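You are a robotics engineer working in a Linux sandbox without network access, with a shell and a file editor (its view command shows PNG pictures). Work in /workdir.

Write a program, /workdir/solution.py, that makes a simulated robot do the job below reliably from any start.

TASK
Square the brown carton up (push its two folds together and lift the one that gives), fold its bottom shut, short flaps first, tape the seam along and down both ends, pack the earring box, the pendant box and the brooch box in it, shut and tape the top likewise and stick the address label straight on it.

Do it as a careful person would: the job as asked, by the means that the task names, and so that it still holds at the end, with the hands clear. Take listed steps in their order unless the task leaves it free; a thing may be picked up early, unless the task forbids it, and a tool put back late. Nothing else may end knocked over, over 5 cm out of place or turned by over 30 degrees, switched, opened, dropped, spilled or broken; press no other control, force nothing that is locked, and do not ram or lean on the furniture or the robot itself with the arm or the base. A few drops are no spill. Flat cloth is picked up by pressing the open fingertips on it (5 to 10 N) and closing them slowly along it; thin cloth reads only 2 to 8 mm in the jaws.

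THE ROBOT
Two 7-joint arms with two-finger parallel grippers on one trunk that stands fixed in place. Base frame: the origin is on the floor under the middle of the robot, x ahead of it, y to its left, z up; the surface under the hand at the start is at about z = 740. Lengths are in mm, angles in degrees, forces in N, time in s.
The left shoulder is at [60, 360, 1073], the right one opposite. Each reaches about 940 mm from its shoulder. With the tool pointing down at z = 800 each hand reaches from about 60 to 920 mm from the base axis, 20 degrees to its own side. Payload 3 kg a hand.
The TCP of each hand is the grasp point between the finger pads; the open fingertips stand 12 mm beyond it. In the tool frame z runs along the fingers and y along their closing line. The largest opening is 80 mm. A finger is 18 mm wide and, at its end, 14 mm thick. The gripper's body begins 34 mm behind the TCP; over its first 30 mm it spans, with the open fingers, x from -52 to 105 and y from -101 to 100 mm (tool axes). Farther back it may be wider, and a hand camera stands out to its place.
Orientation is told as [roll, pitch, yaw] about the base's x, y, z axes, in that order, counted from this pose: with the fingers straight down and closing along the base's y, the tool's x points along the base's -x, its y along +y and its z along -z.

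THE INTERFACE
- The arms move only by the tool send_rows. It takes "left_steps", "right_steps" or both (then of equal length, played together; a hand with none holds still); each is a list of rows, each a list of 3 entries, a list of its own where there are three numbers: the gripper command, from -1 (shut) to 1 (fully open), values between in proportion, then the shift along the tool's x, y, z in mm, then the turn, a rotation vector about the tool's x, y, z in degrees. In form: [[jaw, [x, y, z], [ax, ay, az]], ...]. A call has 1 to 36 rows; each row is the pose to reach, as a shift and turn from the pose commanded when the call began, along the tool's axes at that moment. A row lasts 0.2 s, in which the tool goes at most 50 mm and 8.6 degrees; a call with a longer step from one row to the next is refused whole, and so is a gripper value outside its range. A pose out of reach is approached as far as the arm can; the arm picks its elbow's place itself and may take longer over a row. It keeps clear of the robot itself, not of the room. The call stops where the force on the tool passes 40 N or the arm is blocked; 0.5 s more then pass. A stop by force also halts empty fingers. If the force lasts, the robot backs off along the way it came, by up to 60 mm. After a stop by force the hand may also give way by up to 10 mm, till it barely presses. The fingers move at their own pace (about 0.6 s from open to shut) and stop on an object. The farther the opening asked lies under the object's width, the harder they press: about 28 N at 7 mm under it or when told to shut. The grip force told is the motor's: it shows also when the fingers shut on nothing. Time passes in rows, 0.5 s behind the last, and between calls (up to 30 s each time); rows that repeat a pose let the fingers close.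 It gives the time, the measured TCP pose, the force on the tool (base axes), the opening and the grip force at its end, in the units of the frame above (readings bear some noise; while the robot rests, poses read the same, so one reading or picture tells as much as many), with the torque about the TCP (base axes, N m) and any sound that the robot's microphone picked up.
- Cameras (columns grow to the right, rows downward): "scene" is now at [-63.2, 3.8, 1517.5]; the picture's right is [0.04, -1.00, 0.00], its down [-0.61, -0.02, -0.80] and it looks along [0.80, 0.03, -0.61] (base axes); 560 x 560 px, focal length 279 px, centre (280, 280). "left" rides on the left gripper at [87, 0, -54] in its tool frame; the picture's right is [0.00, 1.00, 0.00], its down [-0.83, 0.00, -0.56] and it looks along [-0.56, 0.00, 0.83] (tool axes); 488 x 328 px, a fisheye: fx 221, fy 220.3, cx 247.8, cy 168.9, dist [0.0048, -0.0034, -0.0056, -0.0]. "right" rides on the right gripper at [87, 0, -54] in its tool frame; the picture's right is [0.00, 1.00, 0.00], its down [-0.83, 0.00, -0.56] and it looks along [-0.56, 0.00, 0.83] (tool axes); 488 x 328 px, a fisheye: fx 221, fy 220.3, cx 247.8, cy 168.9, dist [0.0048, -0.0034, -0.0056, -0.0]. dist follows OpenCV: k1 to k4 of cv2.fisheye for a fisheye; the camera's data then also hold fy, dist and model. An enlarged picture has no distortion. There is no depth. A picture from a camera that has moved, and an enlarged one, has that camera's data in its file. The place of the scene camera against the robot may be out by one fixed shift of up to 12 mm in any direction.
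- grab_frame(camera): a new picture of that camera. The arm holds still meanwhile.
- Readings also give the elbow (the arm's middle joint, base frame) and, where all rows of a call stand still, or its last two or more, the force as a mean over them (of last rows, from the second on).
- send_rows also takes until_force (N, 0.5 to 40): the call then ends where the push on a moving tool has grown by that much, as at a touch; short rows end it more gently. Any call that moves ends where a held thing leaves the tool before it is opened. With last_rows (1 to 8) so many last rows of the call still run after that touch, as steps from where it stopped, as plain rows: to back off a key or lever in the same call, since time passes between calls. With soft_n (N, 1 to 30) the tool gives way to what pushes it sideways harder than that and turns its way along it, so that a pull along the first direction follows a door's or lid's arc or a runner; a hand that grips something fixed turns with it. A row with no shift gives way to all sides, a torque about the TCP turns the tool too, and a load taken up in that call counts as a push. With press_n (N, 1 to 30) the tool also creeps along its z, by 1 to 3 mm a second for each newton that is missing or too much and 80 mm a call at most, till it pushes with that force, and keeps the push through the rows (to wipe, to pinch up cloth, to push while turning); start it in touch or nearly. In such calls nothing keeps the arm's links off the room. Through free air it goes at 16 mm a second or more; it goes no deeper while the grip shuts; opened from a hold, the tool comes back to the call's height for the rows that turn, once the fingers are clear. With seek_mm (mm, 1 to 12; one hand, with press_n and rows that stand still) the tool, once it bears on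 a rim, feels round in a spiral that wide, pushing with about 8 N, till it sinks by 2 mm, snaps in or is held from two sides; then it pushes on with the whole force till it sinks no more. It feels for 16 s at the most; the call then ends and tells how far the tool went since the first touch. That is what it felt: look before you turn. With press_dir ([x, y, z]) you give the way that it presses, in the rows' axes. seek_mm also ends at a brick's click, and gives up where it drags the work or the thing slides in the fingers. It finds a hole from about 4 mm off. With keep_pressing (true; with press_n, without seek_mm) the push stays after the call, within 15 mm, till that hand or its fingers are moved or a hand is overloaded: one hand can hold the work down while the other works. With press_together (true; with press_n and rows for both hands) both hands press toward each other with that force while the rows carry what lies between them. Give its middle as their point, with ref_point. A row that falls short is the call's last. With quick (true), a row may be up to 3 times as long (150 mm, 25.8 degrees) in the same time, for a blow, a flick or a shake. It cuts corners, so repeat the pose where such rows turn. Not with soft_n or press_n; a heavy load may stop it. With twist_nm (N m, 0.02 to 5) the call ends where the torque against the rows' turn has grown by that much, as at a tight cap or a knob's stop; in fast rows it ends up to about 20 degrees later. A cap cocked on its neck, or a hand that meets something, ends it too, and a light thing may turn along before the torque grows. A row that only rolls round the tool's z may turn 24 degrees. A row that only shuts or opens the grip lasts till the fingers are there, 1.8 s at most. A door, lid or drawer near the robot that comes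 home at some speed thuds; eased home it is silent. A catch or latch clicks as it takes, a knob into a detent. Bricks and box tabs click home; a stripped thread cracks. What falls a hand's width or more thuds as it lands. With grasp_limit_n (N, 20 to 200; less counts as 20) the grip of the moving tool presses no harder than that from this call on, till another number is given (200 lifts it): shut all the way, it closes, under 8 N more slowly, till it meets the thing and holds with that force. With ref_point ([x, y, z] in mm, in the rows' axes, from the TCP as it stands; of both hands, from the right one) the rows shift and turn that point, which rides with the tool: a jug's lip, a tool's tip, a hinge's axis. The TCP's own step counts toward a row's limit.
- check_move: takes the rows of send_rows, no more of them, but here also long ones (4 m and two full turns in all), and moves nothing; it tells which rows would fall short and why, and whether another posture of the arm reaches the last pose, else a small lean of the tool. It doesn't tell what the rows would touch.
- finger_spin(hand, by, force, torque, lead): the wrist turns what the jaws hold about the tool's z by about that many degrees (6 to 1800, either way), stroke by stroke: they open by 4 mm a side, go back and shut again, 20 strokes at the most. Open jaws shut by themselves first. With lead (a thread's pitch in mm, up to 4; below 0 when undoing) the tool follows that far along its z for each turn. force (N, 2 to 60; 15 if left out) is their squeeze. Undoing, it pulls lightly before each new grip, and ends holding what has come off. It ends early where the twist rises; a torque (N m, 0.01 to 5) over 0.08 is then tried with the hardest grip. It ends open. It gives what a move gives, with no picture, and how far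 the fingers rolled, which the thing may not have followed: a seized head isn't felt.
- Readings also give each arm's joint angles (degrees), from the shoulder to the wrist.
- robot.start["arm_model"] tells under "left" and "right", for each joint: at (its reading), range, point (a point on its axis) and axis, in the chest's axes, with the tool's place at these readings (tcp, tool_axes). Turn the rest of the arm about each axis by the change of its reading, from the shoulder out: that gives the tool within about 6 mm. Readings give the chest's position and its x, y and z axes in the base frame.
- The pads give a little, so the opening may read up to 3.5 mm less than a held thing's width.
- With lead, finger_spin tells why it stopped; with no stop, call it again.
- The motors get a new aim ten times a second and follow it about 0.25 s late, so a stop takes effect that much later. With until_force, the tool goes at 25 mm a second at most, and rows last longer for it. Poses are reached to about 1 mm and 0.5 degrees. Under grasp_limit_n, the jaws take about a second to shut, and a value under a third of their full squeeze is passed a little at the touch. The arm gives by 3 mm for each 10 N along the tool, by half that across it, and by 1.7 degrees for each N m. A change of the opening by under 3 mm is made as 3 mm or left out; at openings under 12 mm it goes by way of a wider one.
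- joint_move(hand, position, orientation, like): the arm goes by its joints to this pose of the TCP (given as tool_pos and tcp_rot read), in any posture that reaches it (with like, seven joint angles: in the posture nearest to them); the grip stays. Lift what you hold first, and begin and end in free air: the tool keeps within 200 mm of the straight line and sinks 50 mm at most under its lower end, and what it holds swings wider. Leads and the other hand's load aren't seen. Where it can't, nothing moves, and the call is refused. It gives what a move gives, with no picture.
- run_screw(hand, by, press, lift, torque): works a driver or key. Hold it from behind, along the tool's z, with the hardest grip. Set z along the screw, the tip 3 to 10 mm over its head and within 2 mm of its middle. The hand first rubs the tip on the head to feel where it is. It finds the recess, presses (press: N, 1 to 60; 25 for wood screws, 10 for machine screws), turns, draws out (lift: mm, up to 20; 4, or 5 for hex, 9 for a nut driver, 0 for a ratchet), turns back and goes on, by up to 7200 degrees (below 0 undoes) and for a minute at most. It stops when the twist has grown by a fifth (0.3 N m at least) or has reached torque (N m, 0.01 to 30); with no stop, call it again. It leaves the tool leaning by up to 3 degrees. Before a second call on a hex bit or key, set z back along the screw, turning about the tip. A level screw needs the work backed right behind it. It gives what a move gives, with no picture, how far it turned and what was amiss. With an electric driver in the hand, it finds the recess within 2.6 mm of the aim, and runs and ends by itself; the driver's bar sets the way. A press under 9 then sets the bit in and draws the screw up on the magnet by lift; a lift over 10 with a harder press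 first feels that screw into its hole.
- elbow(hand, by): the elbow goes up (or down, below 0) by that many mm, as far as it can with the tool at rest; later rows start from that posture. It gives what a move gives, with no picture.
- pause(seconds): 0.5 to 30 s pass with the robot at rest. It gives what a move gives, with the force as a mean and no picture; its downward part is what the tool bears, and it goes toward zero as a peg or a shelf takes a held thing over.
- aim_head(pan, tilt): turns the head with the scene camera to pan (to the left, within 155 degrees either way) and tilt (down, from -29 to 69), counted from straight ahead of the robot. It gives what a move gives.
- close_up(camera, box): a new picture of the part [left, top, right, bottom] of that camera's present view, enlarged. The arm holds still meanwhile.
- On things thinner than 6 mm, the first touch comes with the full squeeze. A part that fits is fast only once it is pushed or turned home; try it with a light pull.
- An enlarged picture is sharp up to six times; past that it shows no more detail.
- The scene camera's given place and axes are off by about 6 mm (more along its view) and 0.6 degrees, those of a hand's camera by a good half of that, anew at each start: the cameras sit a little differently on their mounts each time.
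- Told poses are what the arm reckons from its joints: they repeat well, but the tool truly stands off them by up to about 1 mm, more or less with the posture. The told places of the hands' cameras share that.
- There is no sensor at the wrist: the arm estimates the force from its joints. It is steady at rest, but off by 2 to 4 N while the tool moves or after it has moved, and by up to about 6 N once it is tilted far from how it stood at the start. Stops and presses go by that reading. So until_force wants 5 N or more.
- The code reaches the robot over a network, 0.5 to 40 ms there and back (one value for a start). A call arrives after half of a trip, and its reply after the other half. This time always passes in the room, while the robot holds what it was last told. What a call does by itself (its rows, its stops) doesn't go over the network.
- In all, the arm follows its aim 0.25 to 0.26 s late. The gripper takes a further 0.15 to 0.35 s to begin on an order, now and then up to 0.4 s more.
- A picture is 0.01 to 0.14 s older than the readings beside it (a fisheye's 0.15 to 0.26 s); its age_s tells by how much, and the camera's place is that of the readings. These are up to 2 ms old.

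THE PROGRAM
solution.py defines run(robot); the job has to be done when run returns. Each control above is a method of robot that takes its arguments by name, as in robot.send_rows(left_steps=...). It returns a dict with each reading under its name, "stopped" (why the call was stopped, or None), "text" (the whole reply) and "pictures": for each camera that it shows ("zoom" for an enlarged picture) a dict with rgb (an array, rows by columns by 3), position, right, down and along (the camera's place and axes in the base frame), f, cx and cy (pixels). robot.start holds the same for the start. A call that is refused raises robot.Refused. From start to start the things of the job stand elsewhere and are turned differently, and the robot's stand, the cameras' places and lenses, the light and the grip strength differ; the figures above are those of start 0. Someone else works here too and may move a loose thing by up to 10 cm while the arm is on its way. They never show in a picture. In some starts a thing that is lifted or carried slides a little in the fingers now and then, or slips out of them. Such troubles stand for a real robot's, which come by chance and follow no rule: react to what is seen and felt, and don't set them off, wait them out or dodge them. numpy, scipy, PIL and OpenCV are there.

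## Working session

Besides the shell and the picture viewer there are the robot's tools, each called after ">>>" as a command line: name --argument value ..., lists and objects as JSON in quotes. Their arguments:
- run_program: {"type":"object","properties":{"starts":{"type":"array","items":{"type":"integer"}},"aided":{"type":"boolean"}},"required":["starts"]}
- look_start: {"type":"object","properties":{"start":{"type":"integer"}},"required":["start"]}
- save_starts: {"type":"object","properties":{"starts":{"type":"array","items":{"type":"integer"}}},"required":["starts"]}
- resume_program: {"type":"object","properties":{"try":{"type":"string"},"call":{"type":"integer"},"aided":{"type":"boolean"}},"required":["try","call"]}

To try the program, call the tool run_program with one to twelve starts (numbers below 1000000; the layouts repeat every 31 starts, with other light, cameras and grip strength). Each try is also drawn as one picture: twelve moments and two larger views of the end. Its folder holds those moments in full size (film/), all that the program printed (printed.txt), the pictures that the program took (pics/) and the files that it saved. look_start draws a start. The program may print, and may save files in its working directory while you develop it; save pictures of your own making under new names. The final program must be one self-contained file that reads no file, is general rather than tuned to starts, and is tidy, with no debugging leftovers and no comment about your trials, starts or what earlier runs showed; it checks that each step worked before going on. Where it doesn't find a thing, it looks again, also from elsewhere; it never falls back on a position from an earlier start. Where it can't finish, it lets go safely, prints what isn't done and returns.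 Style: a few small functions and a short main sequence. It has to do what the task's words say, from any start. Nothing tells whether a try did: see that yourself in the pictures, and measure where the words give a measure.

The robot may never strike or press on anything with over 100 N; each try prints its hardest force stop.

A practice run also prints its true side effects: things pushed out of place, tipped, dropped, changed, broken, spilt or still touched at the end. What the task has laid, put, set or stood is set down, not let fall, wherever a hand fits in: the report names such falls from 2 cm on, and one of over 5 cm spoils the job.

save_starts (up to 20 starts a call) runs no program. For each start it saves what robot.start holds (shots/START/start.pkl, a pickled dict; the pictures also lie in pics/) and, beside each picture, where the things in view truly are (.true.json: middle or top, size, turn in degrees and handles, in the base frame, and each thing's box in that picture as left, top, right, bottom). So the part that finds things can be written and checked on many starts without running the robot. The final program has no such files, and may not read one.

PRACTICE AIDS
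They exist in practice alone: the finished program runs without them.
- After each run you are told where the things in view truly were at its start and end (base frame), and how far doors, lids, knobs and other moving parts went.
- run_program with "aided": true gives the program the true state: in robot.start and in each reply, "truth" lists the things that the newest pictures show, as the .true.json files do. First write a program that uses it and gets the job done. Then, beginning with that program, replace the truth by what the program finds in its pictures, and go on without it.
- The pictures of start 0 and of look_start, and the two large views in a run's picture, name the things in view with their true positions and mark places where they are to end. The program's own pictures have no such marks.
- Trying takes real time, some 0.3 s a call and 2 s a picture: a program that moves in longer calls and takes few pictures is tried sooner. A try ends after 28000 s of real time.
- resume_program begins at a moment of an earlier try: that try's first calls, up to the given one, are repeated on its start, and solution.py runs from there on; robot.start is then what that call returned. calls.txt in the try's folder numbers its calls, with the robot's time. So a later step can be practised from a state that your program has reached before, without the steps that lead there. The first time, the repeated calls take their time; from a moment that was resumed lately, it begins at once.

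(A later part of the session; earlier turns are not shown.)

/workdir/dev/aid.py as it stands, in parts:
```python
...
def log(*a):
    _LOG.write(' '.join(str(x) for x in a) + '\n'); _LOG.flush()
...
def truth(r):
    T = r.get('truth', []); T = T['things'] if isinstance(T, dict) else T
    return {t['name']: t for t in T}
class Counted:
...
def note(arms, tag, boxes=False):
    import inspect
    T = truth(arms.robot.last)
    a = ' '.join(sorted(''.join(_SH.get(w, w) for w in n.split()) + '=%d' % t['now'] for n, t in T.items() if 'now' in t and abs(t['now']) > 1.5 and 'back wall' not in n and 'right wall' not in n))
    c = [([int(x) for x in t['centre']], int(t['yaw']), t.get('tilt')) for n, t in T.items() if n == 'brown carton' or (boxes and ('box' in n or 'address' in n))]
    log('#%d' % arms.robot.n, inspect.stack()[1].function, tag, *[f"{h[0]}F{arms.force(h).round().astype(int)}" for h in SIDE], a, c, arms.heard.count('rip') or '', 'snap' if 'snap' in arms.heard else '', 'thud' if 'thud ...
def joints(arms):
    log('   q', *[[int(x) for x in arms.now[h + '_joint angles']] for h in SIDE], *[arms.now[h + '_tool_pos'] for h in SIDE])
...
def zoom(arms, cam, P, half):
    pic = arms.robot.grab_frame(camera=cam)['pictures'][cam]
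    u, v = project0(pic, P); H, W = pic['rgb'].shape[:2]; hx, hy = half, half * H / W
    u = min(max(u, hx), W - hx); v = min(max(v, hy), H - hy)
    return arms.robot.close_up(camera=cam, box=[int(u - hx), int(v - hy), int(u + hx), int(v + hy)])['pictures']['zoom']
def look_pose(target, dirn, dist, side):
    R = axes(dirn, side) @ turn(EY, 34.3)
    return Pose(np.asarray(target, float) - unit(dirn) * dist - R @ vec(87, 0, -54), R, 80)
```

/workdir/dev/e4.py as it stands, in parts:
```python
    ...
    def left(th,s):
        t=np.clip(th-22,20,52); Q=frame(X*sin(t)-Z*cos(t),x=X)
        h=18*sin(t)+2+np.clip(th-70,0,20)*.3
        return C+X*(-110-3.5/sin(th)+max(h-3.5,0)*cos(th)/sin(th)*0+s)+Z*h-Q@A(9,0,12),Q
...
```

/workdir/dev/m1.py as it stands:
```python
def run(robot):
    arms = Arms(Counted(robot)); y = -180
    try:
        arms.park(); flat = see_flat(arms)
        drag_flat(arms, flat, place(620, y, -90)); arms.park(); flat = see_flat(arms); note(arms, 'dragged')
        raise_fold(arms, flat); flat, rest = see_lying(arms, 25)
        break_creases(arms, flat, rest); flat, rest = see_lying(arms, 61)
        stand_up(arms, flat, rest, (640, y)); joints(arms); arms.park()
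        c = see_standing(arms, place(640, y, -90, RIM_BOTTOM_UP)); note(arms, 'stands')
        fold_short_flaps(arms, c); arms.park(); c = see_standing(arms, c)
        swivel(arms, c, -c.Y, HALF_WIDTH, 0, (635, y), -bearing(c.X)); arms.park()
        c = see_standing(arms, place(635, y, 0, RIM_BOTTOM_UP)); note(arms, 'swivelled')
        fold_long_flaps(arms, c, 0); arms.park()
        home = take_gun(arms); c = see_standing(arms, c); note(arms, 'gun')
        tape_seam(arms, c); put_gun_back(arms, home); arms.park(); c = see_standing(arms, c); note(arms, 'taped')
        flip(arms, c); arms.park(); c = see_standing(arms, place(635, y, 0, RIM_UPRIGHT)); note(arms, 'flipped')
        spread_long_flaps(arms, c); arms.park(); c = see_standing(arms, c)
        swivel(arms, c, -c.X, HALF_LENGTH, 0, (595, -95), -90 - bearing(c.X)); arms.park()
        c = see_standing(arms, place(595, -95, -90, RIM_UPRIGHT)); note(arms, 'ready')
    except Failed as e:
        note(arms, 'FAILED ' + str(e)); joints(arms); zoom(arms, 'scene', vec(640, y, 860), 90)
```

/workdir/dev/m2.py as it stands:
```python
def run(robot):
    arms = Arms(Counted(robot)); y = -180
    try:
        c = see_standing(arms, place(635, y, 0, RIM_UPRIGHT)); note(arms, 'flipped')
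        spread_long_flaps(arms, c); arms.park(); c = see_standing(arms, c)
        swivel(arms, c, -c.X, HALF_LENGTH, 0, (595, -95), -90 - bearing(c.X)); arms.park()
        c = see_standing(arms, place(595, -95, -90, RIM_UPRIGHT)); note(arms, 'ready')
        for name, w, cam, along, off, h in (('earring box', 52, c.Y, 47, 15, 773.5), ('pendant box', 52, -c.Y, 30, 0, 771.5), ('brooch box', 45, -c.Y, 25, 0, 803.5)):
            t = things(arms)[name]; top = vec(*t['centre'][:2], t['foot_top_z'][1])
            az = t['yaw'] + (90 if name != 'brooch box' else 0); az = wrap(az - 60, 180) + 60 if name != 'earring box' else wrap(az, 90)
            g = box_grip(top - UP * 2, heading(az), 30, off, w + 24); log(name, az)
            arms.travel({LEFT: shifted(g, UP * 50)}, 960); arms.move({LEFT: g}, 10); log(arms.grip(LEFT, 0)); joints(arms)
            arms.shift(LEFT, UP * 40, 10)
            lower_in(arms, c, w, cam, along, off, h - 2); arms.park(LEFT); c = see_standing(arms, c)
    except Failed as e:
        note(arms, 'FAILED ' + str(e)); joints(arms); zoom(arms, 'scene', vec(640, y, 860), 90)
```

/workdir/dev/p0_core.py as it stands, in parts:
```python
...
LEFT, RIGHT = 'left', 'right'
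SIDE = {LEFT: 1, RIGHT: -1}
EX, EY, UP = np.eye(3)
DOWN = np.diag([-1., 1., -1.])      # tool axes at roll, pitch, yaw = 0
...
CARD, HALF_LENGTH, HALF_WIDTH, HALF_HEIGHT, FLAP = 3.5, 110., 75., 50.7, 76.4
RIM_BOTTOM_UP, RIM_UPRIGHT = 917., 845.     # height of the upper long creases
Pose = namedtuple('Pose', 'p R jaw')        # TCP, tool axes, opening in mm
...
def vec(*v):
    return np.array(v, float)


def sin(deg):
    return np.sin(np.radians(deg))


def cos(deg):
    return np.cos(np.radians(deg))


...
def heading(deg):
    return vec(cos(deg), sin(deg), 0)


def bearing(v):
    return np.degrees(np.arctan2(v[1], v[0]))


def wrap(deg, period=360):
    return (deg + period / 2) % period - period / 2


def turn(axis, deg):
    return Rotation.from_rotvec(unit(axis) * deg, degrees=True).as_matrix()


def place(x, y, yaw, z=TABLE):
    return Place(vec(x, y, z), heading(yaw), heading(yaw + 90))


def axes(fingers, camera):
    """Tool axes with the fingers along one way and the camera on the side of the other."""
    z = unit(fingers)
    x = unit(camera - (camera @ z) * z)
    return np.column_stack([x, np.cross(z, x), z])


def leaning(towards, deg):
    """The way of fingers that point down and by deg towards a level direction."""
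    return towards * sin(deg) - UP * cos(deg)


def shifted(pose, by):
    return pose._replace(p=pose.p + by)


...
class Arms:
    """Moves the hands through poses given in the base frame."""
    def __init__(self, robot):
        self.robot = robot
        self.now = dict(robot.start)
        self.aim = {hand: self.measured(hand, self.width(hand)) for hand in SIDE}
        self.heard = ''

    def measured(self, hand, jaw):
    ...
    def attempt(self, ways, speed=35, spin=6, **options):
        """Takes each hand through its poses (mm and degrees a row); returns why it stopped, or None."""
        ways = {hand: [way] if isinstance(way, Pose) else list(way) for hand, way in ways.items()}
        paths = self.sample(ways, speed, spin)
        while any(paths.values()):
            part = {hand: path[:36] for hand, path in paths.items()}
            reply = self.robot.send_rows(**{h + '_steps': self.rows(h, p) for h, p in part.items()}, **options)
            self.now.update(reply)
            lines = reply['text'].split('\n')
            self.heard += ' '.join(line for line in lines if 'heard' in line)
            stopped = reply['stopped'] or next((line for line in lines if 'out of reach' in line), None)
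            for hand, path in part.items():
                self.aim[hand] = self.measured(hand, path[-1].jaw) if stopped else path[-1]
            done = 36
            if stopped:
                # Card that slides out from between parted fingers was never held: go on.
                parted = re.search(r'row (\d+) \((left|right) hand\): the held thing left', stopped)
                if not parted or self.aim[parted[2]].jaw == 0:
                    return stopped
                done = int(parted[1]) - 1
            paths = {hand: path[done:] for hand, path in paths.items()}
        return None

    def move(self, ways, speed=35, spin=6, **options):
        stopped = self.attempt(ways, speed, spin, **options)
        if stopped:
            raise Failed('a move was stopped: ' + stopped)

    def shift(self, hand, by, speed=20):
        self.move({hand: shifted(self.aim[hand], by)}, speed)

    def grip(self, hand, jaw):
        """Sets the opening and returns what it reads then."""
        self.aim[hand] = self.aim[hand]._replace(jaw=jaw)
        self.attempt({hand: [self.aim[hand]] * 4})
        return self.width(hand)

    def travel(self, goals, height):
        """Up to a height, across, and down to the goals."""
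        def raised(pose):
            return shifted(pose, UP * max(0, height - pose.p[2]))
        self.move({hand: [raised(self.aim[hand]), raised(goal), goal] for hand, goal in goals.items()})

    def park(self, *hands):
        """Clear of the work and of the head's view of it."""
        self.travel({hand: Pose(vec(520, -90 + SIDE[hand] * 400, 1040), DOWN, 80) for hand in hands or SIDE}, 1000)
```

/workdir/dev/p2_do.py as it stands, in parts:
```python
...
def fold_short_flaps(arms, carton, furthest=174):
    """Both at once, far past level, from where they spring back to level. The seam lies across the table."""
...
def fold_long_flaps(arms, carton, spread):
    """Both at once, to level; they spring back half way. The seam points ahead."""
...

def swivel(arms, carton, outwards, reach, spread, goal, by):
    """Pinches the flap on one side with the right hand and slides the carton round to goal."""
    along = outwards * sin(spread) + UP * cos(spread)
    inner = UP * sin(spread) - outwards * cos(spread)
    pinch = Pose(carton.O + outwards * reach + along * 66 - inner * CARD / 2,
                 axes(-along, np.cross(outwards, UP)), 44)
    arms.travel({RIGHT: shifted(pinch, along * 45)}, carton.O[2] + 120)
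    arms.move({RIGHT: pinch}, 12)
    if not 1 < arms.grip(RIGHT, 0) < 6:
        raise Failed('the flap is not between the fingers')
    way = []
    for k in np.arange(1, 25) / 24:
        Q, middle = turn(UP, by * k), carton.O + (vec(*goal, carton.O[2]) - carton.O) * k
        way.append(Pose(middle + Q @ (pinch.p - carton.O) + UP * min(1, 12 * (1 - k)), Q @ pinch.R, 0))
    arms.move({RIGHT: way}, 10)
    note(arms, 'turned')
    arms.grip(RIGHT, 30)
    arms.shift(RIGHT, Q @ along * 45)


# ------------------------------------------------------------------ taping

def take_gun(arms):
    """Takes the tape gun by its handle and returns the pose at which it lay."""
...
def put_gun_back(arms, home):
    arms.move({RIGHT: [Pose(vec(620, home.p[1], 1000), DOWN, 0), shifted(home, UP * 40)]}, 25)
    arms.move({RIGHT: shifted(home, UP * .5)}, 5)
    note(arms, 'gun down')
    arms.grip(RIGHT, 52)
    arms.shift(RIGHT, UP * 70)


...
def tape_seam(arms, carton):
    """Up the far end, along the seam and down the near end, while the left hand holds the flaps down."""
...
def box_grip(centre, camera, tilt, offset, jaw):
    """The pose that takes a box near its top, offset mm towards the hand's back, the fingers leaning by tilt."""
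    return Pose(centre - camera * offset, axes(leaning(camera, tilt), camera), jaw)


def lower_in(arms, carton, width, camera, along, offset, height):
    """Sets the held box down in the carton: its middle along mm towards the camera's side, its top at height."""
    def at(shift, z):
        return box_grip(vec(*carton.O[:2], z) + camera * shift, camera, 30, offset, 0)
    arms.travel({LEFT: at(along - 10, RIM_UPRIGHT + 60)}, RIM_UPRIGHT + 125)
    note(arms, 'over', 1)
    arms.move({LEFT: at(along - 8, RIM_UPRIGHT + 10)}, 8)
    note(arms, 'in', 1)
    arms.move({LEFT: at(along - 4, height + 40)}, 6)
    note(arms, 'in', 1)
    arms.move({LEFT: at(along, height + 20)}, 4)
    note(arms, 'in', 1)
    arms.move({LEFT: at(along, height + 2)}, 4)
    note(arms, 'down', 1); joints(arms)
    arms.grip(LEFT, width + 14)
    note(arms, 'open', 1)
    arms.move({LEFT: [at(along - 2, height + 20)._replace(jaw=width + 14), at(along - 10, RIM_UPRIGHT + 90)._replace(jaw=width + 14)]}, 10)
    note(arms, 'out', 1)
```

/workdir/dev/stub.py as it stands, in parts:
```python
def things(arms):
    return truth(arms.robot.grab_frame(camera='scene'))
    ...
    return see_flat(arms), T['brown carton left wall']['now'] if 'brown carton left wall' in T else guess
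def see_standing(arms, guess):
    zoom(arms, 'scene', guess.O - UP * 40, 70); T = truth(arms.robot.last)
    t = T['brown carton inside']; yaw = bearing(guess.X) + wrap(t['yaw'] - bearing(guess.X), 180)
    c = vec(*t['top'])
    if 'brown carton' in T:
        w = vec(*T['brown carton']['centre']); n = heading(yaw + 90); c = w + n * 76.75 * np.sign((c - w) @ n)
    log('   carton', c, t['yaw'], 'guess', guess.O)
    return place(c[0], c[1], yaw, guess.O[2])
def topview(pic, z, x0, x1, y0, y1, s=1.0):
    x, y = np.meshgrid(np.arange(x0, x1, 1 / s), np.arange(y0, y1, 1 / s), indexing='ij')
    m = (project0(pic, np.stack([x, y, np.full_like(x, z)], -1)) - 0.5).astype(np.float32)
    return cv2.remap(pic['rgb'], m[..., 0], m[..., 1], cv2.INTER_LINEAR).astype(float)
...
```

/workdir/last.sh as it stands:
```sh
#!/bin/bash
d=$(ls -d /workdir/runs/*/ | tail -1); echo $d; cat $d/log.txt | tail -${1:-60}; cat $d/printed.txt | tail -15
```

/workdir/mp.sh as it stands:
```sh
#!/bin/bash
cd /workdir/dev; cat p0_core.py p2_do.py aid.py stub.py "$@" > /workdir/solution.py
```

```bash
cd /workdir
cat > dev/m3.py <<'E'
def run(robot):
    arms = Arms(Counted(robot)); y = -180
    try:
        c = see_standing(arms, place(595, -95, -90, RIM_UPRIGHT)); note(arms, 'ready', 1)
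        t = things(arms)['earring box']; top = vec(*t['centre'][:2], t['foot_top_z'][1]); az = wrap(t['yaw'], 90)
        g = box_grip(top + UP * 1, heading(az), 22, 15, 76)
        arms.travel({LEFT: shifted(g, UP * 50)}, 960); arms.move({LEFT: g}, 10)
        for w in (60, 55, 51.5):
            log(w, arms.grip(LEFT, w), arms.now['left_gripper_force'])
        for w in (50.5, 49.5, 48):
            arms.grip(LEFT, 60); log(w, arms.grip(LEFT, w), arms.now['left_gripper_force'])
            arms.shift(LEFT, UP * 8, 4); note(arms, 'up', 1); log(arms.now['left_gripper_force']); arms.shift(LEFT, -UP * 8, 4)
        arms.grip(LEFT, 60)
        log(robot.check_move(left_steps=[[1, [0, 0, -100], [0, 0, 0]], [1, [-600, 0, -100], [0, 0, 0]]])['text'])
        log(robot.check_move(left_steps=[[1, [0, 0, -100], [0, 0, 0]]]))
    except Failed as e:
        note(arms, 'FAILED ' + str(e)); joints(arms); zoom(arms, 'scene', vec(640, y, 860), 90)
E
./mp.sh m3.py
```

```text
(no output)
```

>>> resume_program --try "038_start21" --call 143 --aided true

```text
start 21: the program ran to its end; ended at 380 s after 23 calls; force stops 0; side effects: none; picture: runs/039_start21/film.png
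truly, at the start (base frame, mm): brown carton middle [643.0, -160.0, 742.0], turned -92.0 degrees; earring box middle [590.0, 136.0, 755.0], turned 4.0 degrees; brown carton inside top [598.0, -158.0, 818.0], turned -92.0 degrees; pendant box middle [768.0, 72.0, 754.0], turned -57.0 degrees; brooch box middle [768.0, 191.0, 756.0], turned -169.0 degrees; address label middle [873.0, 54.0, 815.0], turned -94.0 degrees; brown carton back bottom flap middle [548.0, -306.0, 751.0], turned to 0.0 degrees (shut 90.0, open 0.0); brown carton back wall middle [637.0, -310.0, 751.0], turned to 178.0 degrees (shut 90.0, open 0.0); brown carton front bottom flap middle [554.0, -156.0, 742.0], turned to 0.0 degrees (shut 90.0, open 0.0); brown carton left bottom flap middle [559.0, -121.0, 748.0], turned to 0.0 degrees (shut 90.0, open 0.0); brown carton left wall middle [644.0, -125.0, 748.0], turned to 2.0 degrees (shut 90.0, open 0.0); brown carton back top flap middle [725.0, -313.0, 751.0], turned to 0.0 degrees (shut 90.0, open 0.0); brown carton front top flap middle [731.0, -164.0, 742.0], turned to 0.0 degrees (shut 90.0, open 0.0); brown carton left top flap middle [729.0, -128.0, 748.0], turned to 0.0 degrees (shut 90.0, open 0.0); label feeder middle [899.0, 52.0, 777.0], turned -94.0 degrees
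truly, at the end (base frame, mm): brown carton middle [516.0, -96.0, 792.0], turned 89.0 degrees; earring box middle [581.0, 158.0, 755.0], turned -4.0 degrees; brown carton inside top [592.0, -97.0, 748.0], turned 89.0 degrees; pendant box middle [768.0, 72.0, 754.0], turned -57.0 degrees; brooch box middle [768.0, 191.0, 756.0], turned -169.0 degrees; address label middle [873.0, 54.0, 815.0], turned -94.0 degrees; brown carton right wall middle [595.0, 16.0, 792.0], turned to 88.8 degrees (shut 90.0, open 0.0); brown carton right top flap middle [595.0, 16.0, 877.0], turned to -0.1 degrees (shut 90.0, open 0.0); brown carton right bottom flap middle [595.0, -22.0, 746.0], turned to 89.8 degrees (shut 90.0, open 0.0); brown carton front bottom flap middle [554.0, -96.0, 742.0], turned to 90.1 degrees (shut 90.0, open 0.0); brown carton back bottom flap middle [631.0, -95.0, 742.0], turned to 89.9 degrees (shut 90.0, open 0.0); brown carton back wall middle [669.0, -96.0, 793.0], turned to 91.2 degrees (shut 90.0, open 0.0); brown carton front top flap middle [485.0, -95.0, 866.0], turned to -52.6 degrees (shut 90.0, open 0.0); brown carton back top flap middle [701.0, -97.0, 864.0], turned to -56.6 degrees (shut 90.0, open 0.0); brown carton left bottom flap middle [590.0, -169.0, 746.0], turned to 89.8 degrees (shut 90.0, open 0.0); brown carton left top flap middle [590.0, -208.0, 877.0], turned to 0.0 degrees (shut 90.0, open 0.0)
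truly, parts that move: brown carton back bottom flap turns from 90 (shut) to 0 (open) degrees: 0 at the start, 0 to 89.9 on the way, 89.9 at the end; brown carton back wall turns from 90 (shut) to 0 (open) degrees: 178 at the start, 91.1 to 178 on the way, 91.2 at the end; brown carton front bottom flap turns from 90 (shut) to 0 (open) degrees: 0 at the start, 0 to 90.1 on the way, 90.1 at the end; brown carton left bottom flap turns from 90 (shut) to 0 (open) degrees: 0 at the start, 0 to 89.9 on the way, 89.8 at the end; brown carton left wall turns from 90 (shut) to 0 (open) degrees: 2 at the start, 2 to 88.9 on the way, 88.8 at the end; brown carton back top flap turns from 90 (shut) to 0 (open) degrees: 0 at the start, -112.5 to 0.4 on the way, -56.6 at the end; brown carton front top flap turns from 90 (shut) to 0 (open) degrees: 0 at the start, -115.7 to 0.9 on the way, -52.6 at the end; brown carton left top flap turns from 90 (shut) to 0 (open) degrees: 0 at the start, 0 to 0 on the way, 0 at the end
```

```bash
cd /workdir && ./last.sh | sed 's/Bb=.*Lw=88//' | cut -c1-700
```

```text
/workdir/runs/039_start21/
   carton [592.7 -97.3 792. ] 89.0 guess [595. -95. 845.]
#2 run ready lF[-3  0  0] rF[ 0 -1  1] Ft=-52 Lb=89 Lw=88 Rb=89 [([516, -96, 792], 89, 90), ([581, 158, 755], -4, 0), ([768, 72, 754], -57, 0), ([768, 191, 756], -169, 0), ([873, 54, 815], -94, 0)]   
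60 60.0 0.1
55 55.2 0.2
51.5 51.2 9.5
50.5 51.6 5.3
#11 run up lF[-2  0 -2] rF[0 0 2] Bb=89 Bt=-56 Fb=90 Ft=-52 Lb=89 Rb=89 [([516, -96, 792], 89, 90), ([581, 158, 763], -4, 0), ([768, 72, 754], -57, 0), ([768, 191, 756], -169, 0), ([873, 54, 815], -94, 0)]   
5.8
49.5 51.2 11.7
#15 run up lF[-2 -1 -2] rF[0 0 2] Bb=89 Bt=-56 Fb=90 Ft=-52 Lb=89 Rb=89 [([516, -96, 792], 89, 90), ([581, 158, 763], -4, 0), ([768, 72, 754], -57, 0), ([768, 191, 756], -169, 0), ([873, 54, 815], -94, 0)]   
11.4
48 50.8 18.5
#19 run up lF[-1  1 -3] rF[0 0 2] Bb=89 Bt=-56 Fb=90 Ft=-52 Lb=89 Rb=89 [([516, -96, 792], 89, 90), ([581, 158, 763], -4, 0), ([768, 72, 754], -57, 0), ([768, 191, 756], -169, 0), ([873, 54, 815], -94, 0)]   
18.7
left hand would fall short: row 2 (row 2: the arm would meet the robot's body; short by 230.0 mm and 0.0 degrees; no clear posture reaches the last pose from here)
{'stopped': None, 'text': 'every row is in reach', 'every row is in reach': '', 'truth': [{'name': 'brown carton', 'centre': [516.0, -96.0, 792.0], 'size': [220.0, 101.0, 4.0], 'yaw': 89.0, 'tilt': 90, 'foot_top_z': [742.0, 843.0]}, {'name': 'earring box', 'centre': [581.0, 158.0, 755.0], 'size': [52.0, 52.0, 30.0], 'yaw': -4.0, 'tilt': 0, 'foot_top_z': [740.0, 770.0]}, {'name': 'brown carton inside', 'top': [592.0, -97.0, 748.0], 'size': [208.0, 138.0], 'yaw': 89.0}, {'name': 'pendant box', 'centre': [768.0, 72.0, 754.0], 'size': [52.0, 85.0, 28.0], 'yaw': -57.0, 'tilt': 0, 'foot_top_z': [740.0, 768.0]}, {'name': 'brooch box', 'centre': [768.0, 191.0, 756.0], 'size': [56.0, 45.0, 32.0], 'ya
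```

```bash
cd /workdir
python3 - <<'E'
s=open('dev/p0_core.py').read()
s=s.replace("if not parted or self.aim[parted[2]].jaw == 0:","if not parted or self.holding[parted[2]]:")
s=s.replace("""        self.heard = ''
""","""        self.holding = dict.fromkeys(SIDE, False)
        self.heard = ''
""")
s=s.replace("""        self.attempt({hand: [self.aim[hand]] * 4})
""","""        self.holding[hand] = False
        self.attempt({hand: [self.aim[hand]] * 4})
        self.holding[hand] = self.now[hand + '_gripper_force'] > 3
""")
open('dev/p0_core.py','w').write(s)
s=open('dev/p2_do.py').read()
s=s.replace("camera, 30, offset, 0)","camera, 22, offset, width - 2.5)").replace("height + 2)}","height + 5)}")
open('dev/p2_do.py','w').write(s)
s=open('dev/m2.py').read()
a=s.index("        c = see_standing(arms, place(635"); b=s.index("        c = see_standing(arms, place(595")
s=s[:a]+s[b:]
s=s.replace("top - UP * 2, heading(az), 30","top + UP * 1, heading(az), 22").replace("arms.grip(LEFT, 0)","arms.grip(LEFT, w - 2.5), arms.now['left_gripper_force']").replace("h - 2)","h + 1)")
open('dev/m2.py','w').write(s)
s=open('dev/aid.py').read()
s=s.replace("and abs(t['now']) > 1.5 and","and abs(t['now']) > 1.5 and not (QUIET and ('bottom' in n or 'wall' in n)) and").replace("(boxes and ('box' in n or 'address' in n))","(boxes and (boxes in n if isinstance(boxes, str) else 'box' in n and t['centre'][1] < 0))")
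s+="QUIET = False\n"
open('dev/aid.py','w').write(s)
E
echo "QUIET = True" >> dev/m2.py; ./mp.sh m2.py
```

```text
(no output)
```

>>> resume_program --try "038_start21" --call 143 --aided true

```text
start 21: the program crashed; ended at 348 s after 2 calls; force stops 0; side effects: none; picture: runs/040_start21/film.png
truly, at the start (base frame, mm): brown carton middle [643.0, -160.0, 742.0], turned -92.0 degrees; earring box middle [590.0, 136.0, 755.0], turned 4.0 degrees; brown carton inside top [598.0, -158.0, 818.0], turned -92.0 degrees; pendant box middle [768.0, 72.0, 754.0], turned -57.0 degrees; brooch box middle [768.0, 191.0, 756.0], turned -169.0 degrees; address label middle [873.0, 54.0, 815.0], turned -94.0 degrees; brown carton back bottom flap middle [548.0, -306.0, 751.0], turned to 0.0 degrees (shut 90.0, open 0.0); brown carton back wall middle [637.0, -310.0, 751.0], turned to 178.0 degrees (shut 90.0, open 0.0); brown carton front bottom flap middle [554.0, -156.0, 742.0], turned to 0.0 degrees (shut 90.0, open 0.0); brown carton left bottom flap middle [559.0, -121.0, 748.0], turned to 0.0 degrees (shut 90.0, open 0.0); brown carton left wall middle [644.0, -125.0, 748.0], turned to 2.0 degrees (shut 90.0, open 0.0); brown carton back top flap middle [725.0, -313.0, 751.0], turned to 0.0 degrees (shut 90.0, open 0.0); brown carton front top flap middle [731.0, -164.0, 742.0], turned to 0.0 degrees (shut 90.0, open 0.0); brown carton left top flap middle [729.0, -128.0, 748.0], turned to 0.0 degrees (shut 90.0, open 0.0); label feeder middle [899.0, 52.0, 777.0], turned -94.0 degrees
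truly, at the end (base frame, mm): brown carton middle [516.0, -96.0, 792.0], turned 89.0 degrees; earring box middle [581.0, 158.0, 755.0], turned -4.0 degrees; pendant box middle [768.0, 72.0, 754.0], turned -57.0 degrees; brooch box middle [768.0, 191.0, 756.0], turned -169.0 degrees; address label middle [873.0, 54.0, 815.0], turned -94.0 degrees; brown carton left top flap middle [590.0, -208.0, 877.0], turned to 0.0 degrees (shut 90.0, open 0.0); brown carton right top flap middle [595.0, 16.0, 877.0], turned to -0.1 degrees (shut 90.0, open 0.0); brown carton left wall middle [590.0, -208.0, 792.0], turned to 88.8 degrees (shut 90.0, open 0.0); brown carton right wall middle [595.0, 16.0, 792.0], turned to 88.8 degrees (shut 90.0, open 0.0); red tape gun middle [819.0, -587.0, 769.0], turned 12.0 degrees; brown carton front top flap middle [485.0, -95.0, 866.0], turned to -52.6 degrees (shut 90.0, open 0.0); brown carton left bottom flap middle [590.0, -169.0, 746.0], turned to 89.8 degrees (shut 90.0, open 0.0); brown carton right bottom flap middle [595.0, -22.0, 746.0], turned to 89.8 degrees (shut 90.0, open 0.0)
truly, parts that move: brown carton back bottom flap turns from 90 (shut) to 0 (open) degrees: 0 at the start, 0 to 0 on the way, 0 at the end; brown carton back wall turns from 90 (shut) to 0 (open) degrees: 178 at the start, 178 to 178 on the way, 178 at the end; brown carton front bottom flap turns from 90 (shut) to 0 (open) degrees: 0 at the start, 0 to 0 on the way, 0 at the end; brown carton left bottom flap turns from 90 (shut) to 0 (open) degrees: 0 at the start, 0 to 89.8 on the way, 89.8 at the end; brown carton left wall turns from 90 (shut) to 0 (open) degrees: 2 at the start, 2 to 88.8 on the way, 88.8 at the end; brown carton back top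 flap turns from 90 (shut) to 0 (open) degrees: 0 at the start, 0 to 0 on the way, 0 at the end; brown carton front top flap turns from 90 (shut) to 0 (open) degrees: 0 at the start, -52.6 to 0 on the way, -52.6 at the end; brown carton left top flap turns from 90 (shut) to 0 (open) degrees: 0 at the start, 0 to 0 on the way, 0 at the end
Traceback (most recent call last):
  File "solution.py", line 581, in run
    c = see_standing(arms, place(595, -95, -90, RIM_UPRIGHT)); note(arms, 'ready')
  File "solution.py", line 553, in see_standing
    t = T['brown carton inside']; yaw = bearing(guess.X) + wrap(t['yaw'] - bearing(guess.X), 180)
        ~^^^^^^^^^^^^^^^^^^^^^^^
KeyError: 'brown carton inside'
```

```bash
cd /workdir && ./last.sh | cut -c1-250
```

```text
/workdir/runs/040_start21/
Traceback (most recent call last):
  File "solution.py", line 581, in run
    c = see_standing(arms, place(595, -95, -90, RIM_UPRIGHT)); note(arms, 'ready')
  File "solution.py", line 553, in see_standing
    t = T['brown carton inside']; yaw = bearing(guess.X) + wrap(t['yaw'] - bearing(guess.X), 180)
        ~^^^^^^^^^^^^^^^^^^^^^^^
KeyError: 'brown carton inside'
```

```bash
cd /workdir && python3 - <<'E'
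s=open('dev/stub.py').read()
a=s.index("def see_standing"); b=s.index("def topview")
s=s[:a]+'''def see_standing(arms, guess):
    T = things(arms); zoom(arms, 'scene', guess.O - UP * 40, 70); T.update(truth(arms.robot.last))
    t = T.get('brown carton') or T['brown carton inside']; yaw = bearing(guess.X) + wrap(t['yaw'] - bearing(guess.X), 180)
    if 'centre' in t:
        w = vec(*t['centre']); n = heading(yaw + 90); c = w + n * 76.75 * np.sign((guess.O - w) @ n)
    else: c = vec(*t['top'])
    log('   carton', c[:2], t['yaw'], 'guess', guess.O[:2])
    return place(c[0], c[1], yaw, guess.O[2])
'''+s[b:]
open('dev/stub.py','w').write(s)
E
./mp.sh m2.py
```

```text
(no output)
```

>>> resume_program --try "038_start21" --call 143 --aided true

```text
start 21: the program ran to its end; ended at 456 s after 51 calls; force stops 0; side effects: none; picture: runs/041_start21/film.png
truly, at the start (base frame, mm): brown carton middle [643.0, -160.0, 742.0], turned -92.0 degrees; earring box middle [590.0, 136.0, 755.0], turned 4.0 degrees; brown carton inside top [598.0, -158.0, 818.0], turned -92.0 degrees; pendant box middle [768.0, 72.0, 754.0], turned -57.0 degrees; brooch box middle [768.0, 191.0, 756.0], turned -169.0 degrees; address label middle [873.0, 54.0, 815.0], turned -94.0 degrees; brown carton back bottom flap middle [548.0, -306.0, 751.0], turned to 0.0 degrees (shut 90.0, open 0.0); brown carton back wall middle [637.0, -310.0, 751.0], turned to 178.0 degrees (shut 90.0, open 0.0); brown carton front bottom flap middle [554.0, -156.0, 742.0], turned to 0.0 degrees (shut 90.0, open 0.0); brown carton left bottom flap middle [559.0, -121.0, 748.0], turned to 0.0 degrees (shut 90.0, open 0.0); brown carton left wall middle [644.0, -125.0,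 748.0], turned to 2.0 degrees (shut 90.0, open 0.0); brown carton back top flap middle [725.0, -313.0, 751.0], turned to 0.0 degrees (shut 90.0, open 0.0); brown carton front top flap middle [731.0, -164.0, 742.0], turned to 0.0 degrees (shut 90.0, open 0.0); brown carton left top flap middle [729.0, -128.0, 748.0], turned to 0.0 degrees (shut 90.0, open 0.0); label feeder middle [899.0, 52.0, 777.0], turned -94.0 degrees
truly, at the end (base frame, mm): brown carton middle [514.0, -106.0, 792.0], turned 91.0 degrees; earring box middle [640.0, -105.0, 759.0], turned 0.0 degrees; pendant box middle [572.0, -99.0, 772.0], turned 89.0 degrees; brooch box middle [561.0, -105.0, 800.0], turned -1.0 degrees; address label middle [873.0, 54.0, 815.0], turned -94.0 degrees; brown carton left top flap middle [592.0, -216.0, 877.0], turned to 0.0 degrees (shut 90.0, open 0.0); brown carton right top flap middle [589.0, 8.0, 877.0], turned to -0.1 degrees (shut 90.0, open 0.0); brown carton left wall middle [592.0, -216.0, 792.0], turned to 88.8 degrees (shut 90.0, open 0.0); brown carton right wall middle [590.0, 8.0, 792.0], turned to 88.8 degrees (shut 90.0, open 0.0); brown carton front top flap middle [482.0, -106.0, 864.0], turned to -56.2 degrees (shut 90.0, open 0.0); red tape gun middle [819.0, -587.0, 769.0], turned 12.0 degrees; brown carton left bottom flap middle [591.0, -177.0, 746.0], turned to 89.8 degrees (shut 90.0, open 0.0)
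truly, parts that move: brown carton back bottom flap turns from 90 (shut) to 0 (open) degrees: 0 at the start, 0 to 89.9 on the way, 89.9 at the end; brown carton back wall turns from 90 (shut) to 0 (open) degrees: 178 at the start, 91.2 to 178 on the way, 91.2 at the end; brown carton front bottom flap turns from 90 (shut) to 0 (open) degrees: 0 at the start, 0 to 90.1 on the way, 90.1 at the end; brown carton left bottom flap turns from 90 (shut) to 0 (open) degrees: 0 at the start, 0 to 89.8 on the way, 89.8 at the end; brown carton left wall turns from 90 (shut) to 0 (open) degrees: 2 at the start, 2 to 88.8 on the way, 88.8 at the end; brown carton back top flap turns from 90 (shut) to 0 (open) degrees: 0 at the start, -86 to 0 on the way, -56.7 at the end; brown carton front top flap turns from 90 (shut) to 0 (open) degrees: 0 at the start, -56.2 to 0 on the way, -56.2 at the end; brown carton left top flap turns from 90 (shut) to 0 (open) degrees: 0 at the start, 0 to 0 on the way, 0 at the end
```

```bash
cd /workdir && ./last.sh | cut -c1-250
```

```text
/workdir/runs/041_start21/
   carton [592.7 -97.3] 89.0 guess [595. -95.]
#3 run ready lF[-3  0  0] rF[ 0 -1  1] Ft=-52 [([516, -96, 792], 89, 90)]   
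earring box -4.0
51.2 11.3
   q [-6, 34, 21, 125, -95, 13, -82] [15, -11, -30, 134, -7, 55, -10] [564.8, 159.1, 770.6] [519.6, -490.4, 1040.1]
#9 lower_in over lF[-3 -1 -2] rF[0 0 1] Bt=-56 Ft=-52 [([516, -96, 792], 89, 90), ([630, -98, 889], -1, 0)]   
#10 lower_in in lF[-1 -1  0] rF[0 0 1] Bt=-56 Ft=-52 [([516, -96, 792], 89, 90), ([632, -98, 839], -1, 0)]   
#11 lower_in in lF[-2 -1 -1] rF[0 0 1] Bt=-56 Ft=-52 [([516, -96, 792], 89, 90), ([636, -98, 799], -1, 0)]   
#12 lower_in in lF[-1  0  0] rF[0 0 1] Bt=-56 Ft=-52 [([516, -96, 792], 89, 90), ([640, -98, 779], -1, 0)]   
#13 lower_in down lF[-2  1 -1] rF[0 0 1] Bt=-56 Ft=-56 [([516, -96, 792], 89, 90), ([639, -98, 764], -1, 0)]   
   q [15, 54, 29, 90, -67, 36, -96] [15, -11, -30, 134, -7, 55, -10] [623.7, -97.4, 779.8] [519.5, -490.3, 1040.3]
#14 lower_in open lF[-2  0 -1] rF[0 0 1] Bt=-56 Ft=-56 [([516, -96, 792], 89, 90), ([639, -98, 759], -1, 0)]   
#15 lower_in out lF[-1  1 -2] rF[0 0 1] Bt=-56 Ft=-56 [([516, -96, 793], 89, 90), ([639, -98, 758], -1, 0)]   
   carton [592.7 -97.3] 89.0 guess [592.7 -97.3]
pendant box 33.0
51.2 8.7
   q [4, 63, 28, 74, -61, 48, -87] [15, -11, -30, 134, -7, 55, -10] [767.7, 72.1, 769.1] [519.5, -490.3, 1040.3]
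#25 lower_in over lF[-1  0  0] rF[ 0 -1  1] Bt=-56 Ft=-56 [([506, -104, 793], 91, 90), ([630, -103, 758], 1, 0), ([572, -96, 889], 89, 1)]   
#26 lower_in in lF[-2  0  0] rF[ 1 -1  1] Bt=-56 Ft=-56 [([506, -104, 793], 91, 90), ([630, -103, 758], 1, 0), ([570, -97, 839], 89, 1)]   
#27 lower_in in lF[-3  0  0] rF[ 1 -1  1] Bt=-56 Ft=-56 [([506, -104, 793], 91, 90), ([630, -103, 758], 1, 0), ([565, -96, 797], 89, 1)]   
#28 lower_in in lF[-2 -1  5] rF[ 1 -2  1] Bt=-56 Ft=-56 [([506, -104, 793], 91, 90), ([630, -103, 758], 1, 0), ([563, -97, 780], 89, 11)]   
#29 lower_in down lF[-7  2 17] rF[ 1 -1  1] Bt=-56 Ft=-56 [([508, -105, 792], 91, 90), ([633, -104, 758], 0, 0), ([565, -97, 772], 89, 21)]   
   q [20, 59, 26, 74, -10, 68, 42] [15, -11, -30, 134, -7, 55, -10] [562.6, -97.4, 785.4] [519.1, -490.2, 1040.5]
#30 lower_in open lF[-2  0  0] rF[ 0 -1  2] Bt=-56 Ft=-56 [([508, -105, 793], 91, 90), ([633, -104, 758], 0, 0), ([566, -97, 772], 89, 22)]   
#31 lower_in out lF[-2  0  0] rF[ 1 -1  1] Bt=-56 Ft=-56 [([508, -105, 793], 91, 90), ([633, -104, 758], 0, 0), ([566, -97, 772], 89, 22)]   
   carton [ 584.7 -103.7] 91.0 guess [592.7 -97.3]
brooch box 11.0
44.0 11.9
   q [0, 51, 13, 93, -50, 22, -117] [15, -11, -30, 134, -7, 55, -10] [767.1, 190.8, 772.4] [519.5, -490.3, 1040.2]
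#41 lower_in over lF[-1  0  1] rF[0 0 2] Bt=-56 Ft=-56 [([508, -105, 793], 91, 90), ([633, -104, 758], 0, 0), ([566, -97, 772], 89, 22), ([568, -104, 889], -2, 0)]   
#42 lower_in in lF[-2  0  1] rF[0 0 2] Bt=-56 Ft=-56 [([508, -105, 793], 91, 90), ([633, -104, 758], 0, 0), ([566, -97, 772], 89, 22), ([566, -103, 838], -1, 0)]   
#43 lower_in in lF[-2 -1  1] rF[0 0 2] Bt=-56 Ft=-56 [([508, -105, 793], 91, 90), ([633, -104, 758], 0, 0), ([566, -97, 772], 89, 22), ([562, -103, 828], -1, 0)]   
#44 lower_in in lF[-2  2  4] rF[0 0 2] Bt=-56 Ft=-56 [([508, -105, 793], 91, 90), ([633, -104, 758], 0, 0), ([566, -98, 772], 89, 21), ([558, -103, 810], -1, 0)]   
#45 lower_in down lF[-4  1 11] rF[0 0 2] Ft=-56 [([514, -106, 792], 91, 90), ([640, -105, 758], 0, 0), ([572, -99, 771], 89, 21), ([561, -104, 799], -1, 21)]   
   q [30, 53, 12, 74, 4, 70, 36] [15, -11, -30, 134, -7, 55, -10] [559.4, -104.3, 814.6] [519.3, -490.2, 1040.4]
#46 lower_in open lF[-1  0  1] rF[0 0 2] Ft=-56 [([514, -106, 792], 91, 90), ([640, -105, 759], 0, 0), ([572, -99, 772], 89, 22), ([561, -105, 800], -1, 22)]   
#47 lower_in out lF[-2  1 -2] rF[0 0 2] Bt=-56 Ft=-56 [([514, -106, 792], 91, 90), ([640, -105, 759], 0, 0), ([572, -99, 772], 89, 22), ([561, -105, 800], -1, 22)]   
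   carton [ 590.7 -104.7] 91.0 guess [ 584.7 -103.7]
```

```bash
cd /workdir && cat >> dev/p2_do.py <<'E'


# --------------------------------------------------------------- labelling

def pinching(tip, along, slope, jaw):
    """Fingers one above the other that point along a level way and slope down to tip."""
    fingers = leaning(along, 90 - slope)
    return Pose(tip - fingers * 12, axes(fingers, np.cross(UP, along)), jaw)


def take_label(arms, label):
    """Pinches the end that overhangs the feeder and peels the label off."""
    tip = label.O - label.X * 42

    def at(back, up, jaw):
        return pinching(tip - label.X * back + UP * up, label.X, 42, jaw)
    arms.travel({LEFT: at(40, 50, 34)}, 960)
    arms.move({LEFT: [at(30, 8, 34), at(0, 2, 34)]}, 8)
    arms.move({LEFT: [at(0, 2 + k, 34 - 4.25 * k) for k in range(1, 9)]})
    note(arms, 'closing', 'address')
    log(arms.grip(LEFT, 0))
    note(arms, 'shut', 'address')
    arms.move({LEFT: [at(2, 30, 0), at(12, 55, 0), at(35, 100, 0)]}, 5)
    note(arms, 'peeled', 'address')


def lay_label(arms, carton):
    """Sets the label's free end on the left flap and lays the rest down from there."""
    O, X, Y = carton
    end = O + UP * CARD + X * 57 + Y * 33

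    def at(rise, slope, above=0, jaw=0):
        return pinching(end + (UP * sin(rise) - X * cos(rise)) * 98 + UP * above, X, slope, jaw)
    arms.travel({LEFT: at(42, 30, 25)}, 1000)
    note(arms, 'over', 'address'); zoom(arms, 'right', end, 70)
    for rise, slope in ((42, 30), (30, 30), (18, 38), (7, 45)):
        arms.move({LEFT: at(rise, slope)}, 5, 3)
        note(arms, rise, 'address'); zoom(arms, 'right', end, 70)
    arms.grip(LEFT, 0)
    arms.holding[LEFT] = False
    arms.move({LEFT: at(7, 45, 5, 14)}, 1)
    note(arms, 'open', 'address'); zoom(arms, 'right', end, 70)
    arms.shift(LEFT, -X * 35, 3)
    note(arms, 'out', 'address'); zoom(arms, 'right', end, 70)
    arms.shift(LEFT, UP * 60, 10)
    note(arms, 'up', 'address'); zoom(arms, 'right', end, 70)
E
cat > dev/m2.py <<'E'
def run(robot):
    arms = Arms(Counted(robot)); y = -180
    try:
        c = see_standing(arms, place(595, -95, -90, RIM_UPRIGHT)); note(arms, 'ready')
        for name, w, cam, along, off, h in (('earring box', 52, 1, 48, 15, 773.5), ('pendant box', 52, -1, 30, 0, 771.5), ('brooch box', 45, -1, 25, 0, 803.5)):
            t = things(arms)[name]; top = vec(*t['centre'][:2], t['foot_top_z'][1])
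            az = t['yaw'] + (90 if name != 'brooch box' else 0); az = wrap(az - 60, 180) + 60 if name != 'earring box' else wrap(az, 90)
            g = box_grip(top + UP * 1, heading(az), 22, off, w + 24)
            arms.travel({LEFT: shifted(g, UP * 50)}, 960); arms.move({LEFT: g}, 10); arms.grip(LEFT, w - 2.5)
            arms.shift(LEFT, UP * 40, 10); arms.travel({LEFT: Pose(vec(560, 250, 980), DOWN, w - 2.5)}, 980); c = see_standing(arms, c)
            lower_in(arms, c, w, c.Y * cam, along, off, h + 1); arms.park(LEFT)
        c = see_standing(arms, c); note(arms, 'packed', 1)
        fold_short_flaps(arms, c); arms.park(); c = see_standing(arms, c)
        swivel(arms, c, -c.Y, HALF_WIDTH, 55, (635, y), -bearing(c.X)); arms.park()
        c = see_standing(arms, place(635, y, 0, RIM_UPRIGHT)); note(arms, 'swivelled', 1)
        fold_long_flaps(arms, c, 55); arms.park()
        home = take_gun(arms); c = see_standing(arms, c); note(arms, 'gun')
        tape_seam(arms, c); put_gun_back(arms, home); arms.park(); c = see_standing(arms, c); note(arms, 'taped')
    except Failed as e:
        note(arms, 'FAILED ' + str(e)); joints(arms); zoom(arms, 'scene', vec(640, y, 860), 90)
QUIET = True
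E
sed -i "/note(arms, 'in', 1)/d; /note(arms, 'over', 1)/d; /note(arms, 'open', 1)/d; s/note(arms, 'down', 1); joints(arms)/note(arms, 'down', 1)/" dev/p2_do.py; ./mp.sh m2.py
```

```text
(no output)
```

>>> resume_program --try "038_start21" --call 143 --aided true

```text
start 21: the program ran to its end; ended at 502 s after 72 calls; force stops 0; side effects: none; picture: runs/042_start21/film.png
truly, at the start (base frame, mm): brown carton middle [643.0, -160.0, 742.0], turned -92.0 degrees; earring box middle [590.0, 136.0, 755.0], turned 4.0 degrees; brown carton inside top [598.0, -158.0, 818.0], turned -92.0 degrees; pendant box middle [768.0, 72.0, 754.0], turned -57.0 degrees; brooch box middle [768.0, 191.0, 756.0], turned -169.0 degrees; address label middle [873.0, 54.0, 815.0], turned -94.0 degrees; brown carton back bottom flap middle [548.0, -306.0, 751.0], turned to 0.0 degrees (shut 90.0, open 0.0); brown carton back wall middle [637.0, -310.0, 751.0], turned to 178.0 degrees (shut 90.0, open 0.0); brown carton front bottom flap middle [554.0, -156.0, 742.0], turned to 0.0 degrees (shut 90.0, open 0.0); brown carton left bottom flap middle [559.0, -121.0, 748.0], turned to 0.0 degrees (shut 90.0, open 0.0); brown carton left wall middle [644.0, -125.0, 748.0], turned to 2.0 degrees (shut 90.0, open 0.0); brown carton back top flap middle [725.0, -313.0, 751.0], turned to 0.0 degrees (shut 90.0, open 0.0); brown carton front top flap middle [731.0, -164.0, 742.0], turned to 0.0 degrees (shut 90.0, open 0.0); brown carton left top flap middle [729.0, -128.0, 748.0], turned to 0.0 degrees (shut 90.0, open 0.0); label feeder middle [899.0, 52.0, 777.0], turned -94.0 degrees
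truly, at the end (base frame, mm): brown carton middle [506.0, -104.0, 792.0], turned 91.0 degrees; earring box middle [631.0, -103.0, 759.0], turned 1.0 degrees; pendant box middle [551.0, -102.0, 758.0], turned 90.0 degrees; brooch box middle [557.0, -103.0, 788.0], turned 1.0 degrees; address label middle [873.0, 54.0, 815.0], turned -94.0 degrees; brown carton front top flap middle [475.0, -104.0, 865.0], turned to -55.2 degrees (shut 90.0, open 0.0); brown carton left top flap middle [583.0, -175.0, 841.0], turned to 87.9 degrees (shut 90.0, open 0.0); brown carton right top flap middle [583.0, -28.0, 841.0], turned to 86.6 degrees (shut 90.0, open 0.0); brown carton front bottom flap middle [545.0, -103.0, 742.0], turned to 90.0 degrees (shut 90.0, open 0.0); brown carton left wall middle [584.0, -213.0, 792.0], turned to 88.8 degrees (shut 90.0, open 0.0); brown carton right wall middle [582.0, 10.0, 792.0], turned to 88.8 degrees (shut 90.0, open 0.0); brown carton left bottom flap middle [583.0, -175.0, 746.0], turned to 89.7 degrees (shut 90.0, open 0.0); brown carton right bottom flap middle [583.0, -28.0, 746.0], turned to 89.7 degrees (shut 90.0, open 0.0); brown carton back wall middle [660.0, -99.0, 793.0], turned to 91.2 degrees (shut 90.0, open 0.0); brown carton back top flap middle [692.0, -99.0, 864.0], turned to -56.7 degrees (shut 90.0, open 0.0)
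truly, parts that move: brown carton back bottom flap turns from 90 (shut) to 0 (open) degrees: 0 at the start, 0 to 90 on the way, 90 at the end; brown carton back wall turns from 90 (shut) to 0 (open) degrees: 178 at the start, 91.2 to 178 on the way, 91.2 at the end; brown carton front bottom flap turns from 90 (shut) to 0 (open) degrees: 0 at the start, 0 to 90.1 on the way, 90 at the end; brown carton left bottom flap turns from 90 (shut) to 0 (open) degrees: 0 at the start, 0 to 89.8 on the way, 89.7 at the end; brown carton left wall turns from 90 (shut) to 0 (open) degrees: 2 at the start, 2 to 88.8 on the way, 88.8 at the end; brown carton back top flap turns from 90 (shut) to 0 (open) degrees: 0 at the start, -86.2 to 0 on the way, -56.7 at the end; brown carton front top flap turns from 90 (shut) to 0 (open) degrees: 0 at the start, -55.2 to 0 on the way, -55.2 at the end; brown carton left top flap turns from 90 (shut) to 0 (open) degrees: 0 at the start, 0 to 166 on the way, 87.9 at the end
```

```bash
cd /workdir && ./last.sh | cut -c1-220
```

```text
/workdir/runs/042_start21/
   carton [592.7 -97.3] 89.0 guess [595. -95.]
#3 run ready lF[-3  0  0] rF[ 0 -1  1] Ft=-52 [([516, -96, 792], 89, 90)]   
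   carton [592.7 -97.3] 89.0 guess [592.7 -97.3]
#18 lower_in down lF[-2  0  0] rF[ 0 -1  1] Bt=-56 Ft=-55 [([516, -96, 793], 89, 90), ([640, -98, 764], -1, 0)]   
#20 lower_in out lF[-1  1 -2] rF[-1 -1  1] Bt=-56 Ft=-55 [([516, -96, 793], 89, 90), ([640, -98, 758], -1, 0)]   
   carton [ 583.7 -101.7] 91.0 guess [592.7 -97.3]
#35 lower_in down lF[-2 -1  2] rF[0 1 2] Bt=-56 Ft=-55 [([506, -103, 792], 91, 89), ([631, -102, 760], 1, 1), ([552, -102, 763], 91, 1)]   
#37 lower_in out lF[-3  0 -1] rF[0 0 1] Bt=-56 Ft=-55 [([507, -103, 792], 91, 90), ([632, -102, 759], 1, 0), ([552, -102, 758], 90, 0)]   
   carton [ 583.7 -101.7] 91.0 guess [ 583.7 -101.7]
#52 lower_in down lF[-1  0  1] rF[-1 -1  1] Bt=-56 Ft=-55 [([507, -103, 792], 91, 90), ([632, -102, 759], 1, 0), ([552, -102, 758], 90, 0), ([557, -102, 793], 0, 0)]   
#54 lower_in out lF[-2  1 -1] rF[ 0 -1  1] Bt=-56 Ft=-55 [([507, -103, 792], 91, 90), ([632, -102, 759], 1, 0), ([552, -102, 758], 90, 0), ([557, -102, 788], 1, 0)]   
   carton [ 583.7 -101.7] 91.0 guess [ 583.7 -101.7]
#58 run packed lF[-2 -1  0] rF[0 0 2] Ft=-55 [([507, -103, 792], 91, 90), ([632, -102, 759], 1, 0), ([552, -102, 758], 90, 0), ([557, -102, 788], 1, 0)]   
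#62 fold_short_flaps over lF[-1 -6  2] rF[0 2 2] Bt=-56 Ft=-55 Lt=166 Rt=164 [([507, -104, 792], 91, 90)]   
#64 fold_short_flaps rest lF[0 0 0] rF[ 0 -2  1] Bt=-56 Ft=-55 Lt=87 Rt=86 [([506, -104, 792], 91, 90)]   
   carton [ 582.7 -102.7] 91.0 guess [ 583.7 -101.7]
#70 run FAILED a move was stopped: right hand out of reach, approached as far as the arm can: row 3 (row 3: joint 6, 7 at its end (1 is at the shoulder); short by 12.0 mm and 1.0 degrees) lF[-2  0 -1] rF[0 0 2] Bt=-56 Ft
   q [-24, -14, 30, 137, 8, 55, 0] [-65, -37, 126, 160, 43, -32, 119] [519.9, 310.1, 1041.0] [435.1, -103.5, 895.7]
```

```bash
cd /workdir && python3 - <<'E'
s=open('dev/p2_do.py').read()
a=s.index("def swivel"); b=s.index("# ------------------------------------------------------------------ taping")
t=s[a:b].replace("RIGHT","LEFT").replace("with the right hand","with the left hand")
t=t.replace("def swivel(arms, carton, outwards, reach, spread, goal, by):","def swivel(arms, carton, outwards, reach, spread, goal):").replace("Pinches the flap on one side with the left hand and slides the carton round to goal.","Pinches the near flap and slides the carton to goal, turning that flap to the left.")
t=t.replace("turn(UP, by * k)","turn(UP, wrap(90 - bearing(outwards)) * k)")
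open('dev/p2_do.py','w').write(s[:a]+t+s[b:])
s=open('dev/m2.py').read()
a=s.index("        for name, w"); b=s.index("        swivel(")
s=s[:a]+s[b:]
s=s.replace(", -bearing(c.X))",")")
s=s.replace("""note(arms, 'taped')
""","""note(arms, 'taped')
        t = things(arms)['address label']; take_label(arms, place(*t['centre'][:2], t['yaw'] + 90, 815)); joints(arms)
        arms.move({RIGHT: look_pose(c.O, vec(0, 1, -.45), 260, UP)}); joints(arms)
        lay_label(arms, c); joints(arms)
""").replace("260, UP)","260, -EY)")
open('dev/m2.py','w').write(s)
E
./mp.sh m2.py; grep -n "" runs/042_start21/calls.txt | sed -n '206,214p'
```

```text
206:206 491.2 s send_rows
207:207 492.5 s send_rows
208:208 495.5 s send_rows
209:209 495.5 s grab_frame
210:210 495.5 s grab_frame
211:211 495.6 s close_up
212:212 500.8 s send_rows
213:213 501.9 s send_rows
214:214 501.9 s grab_frame
```

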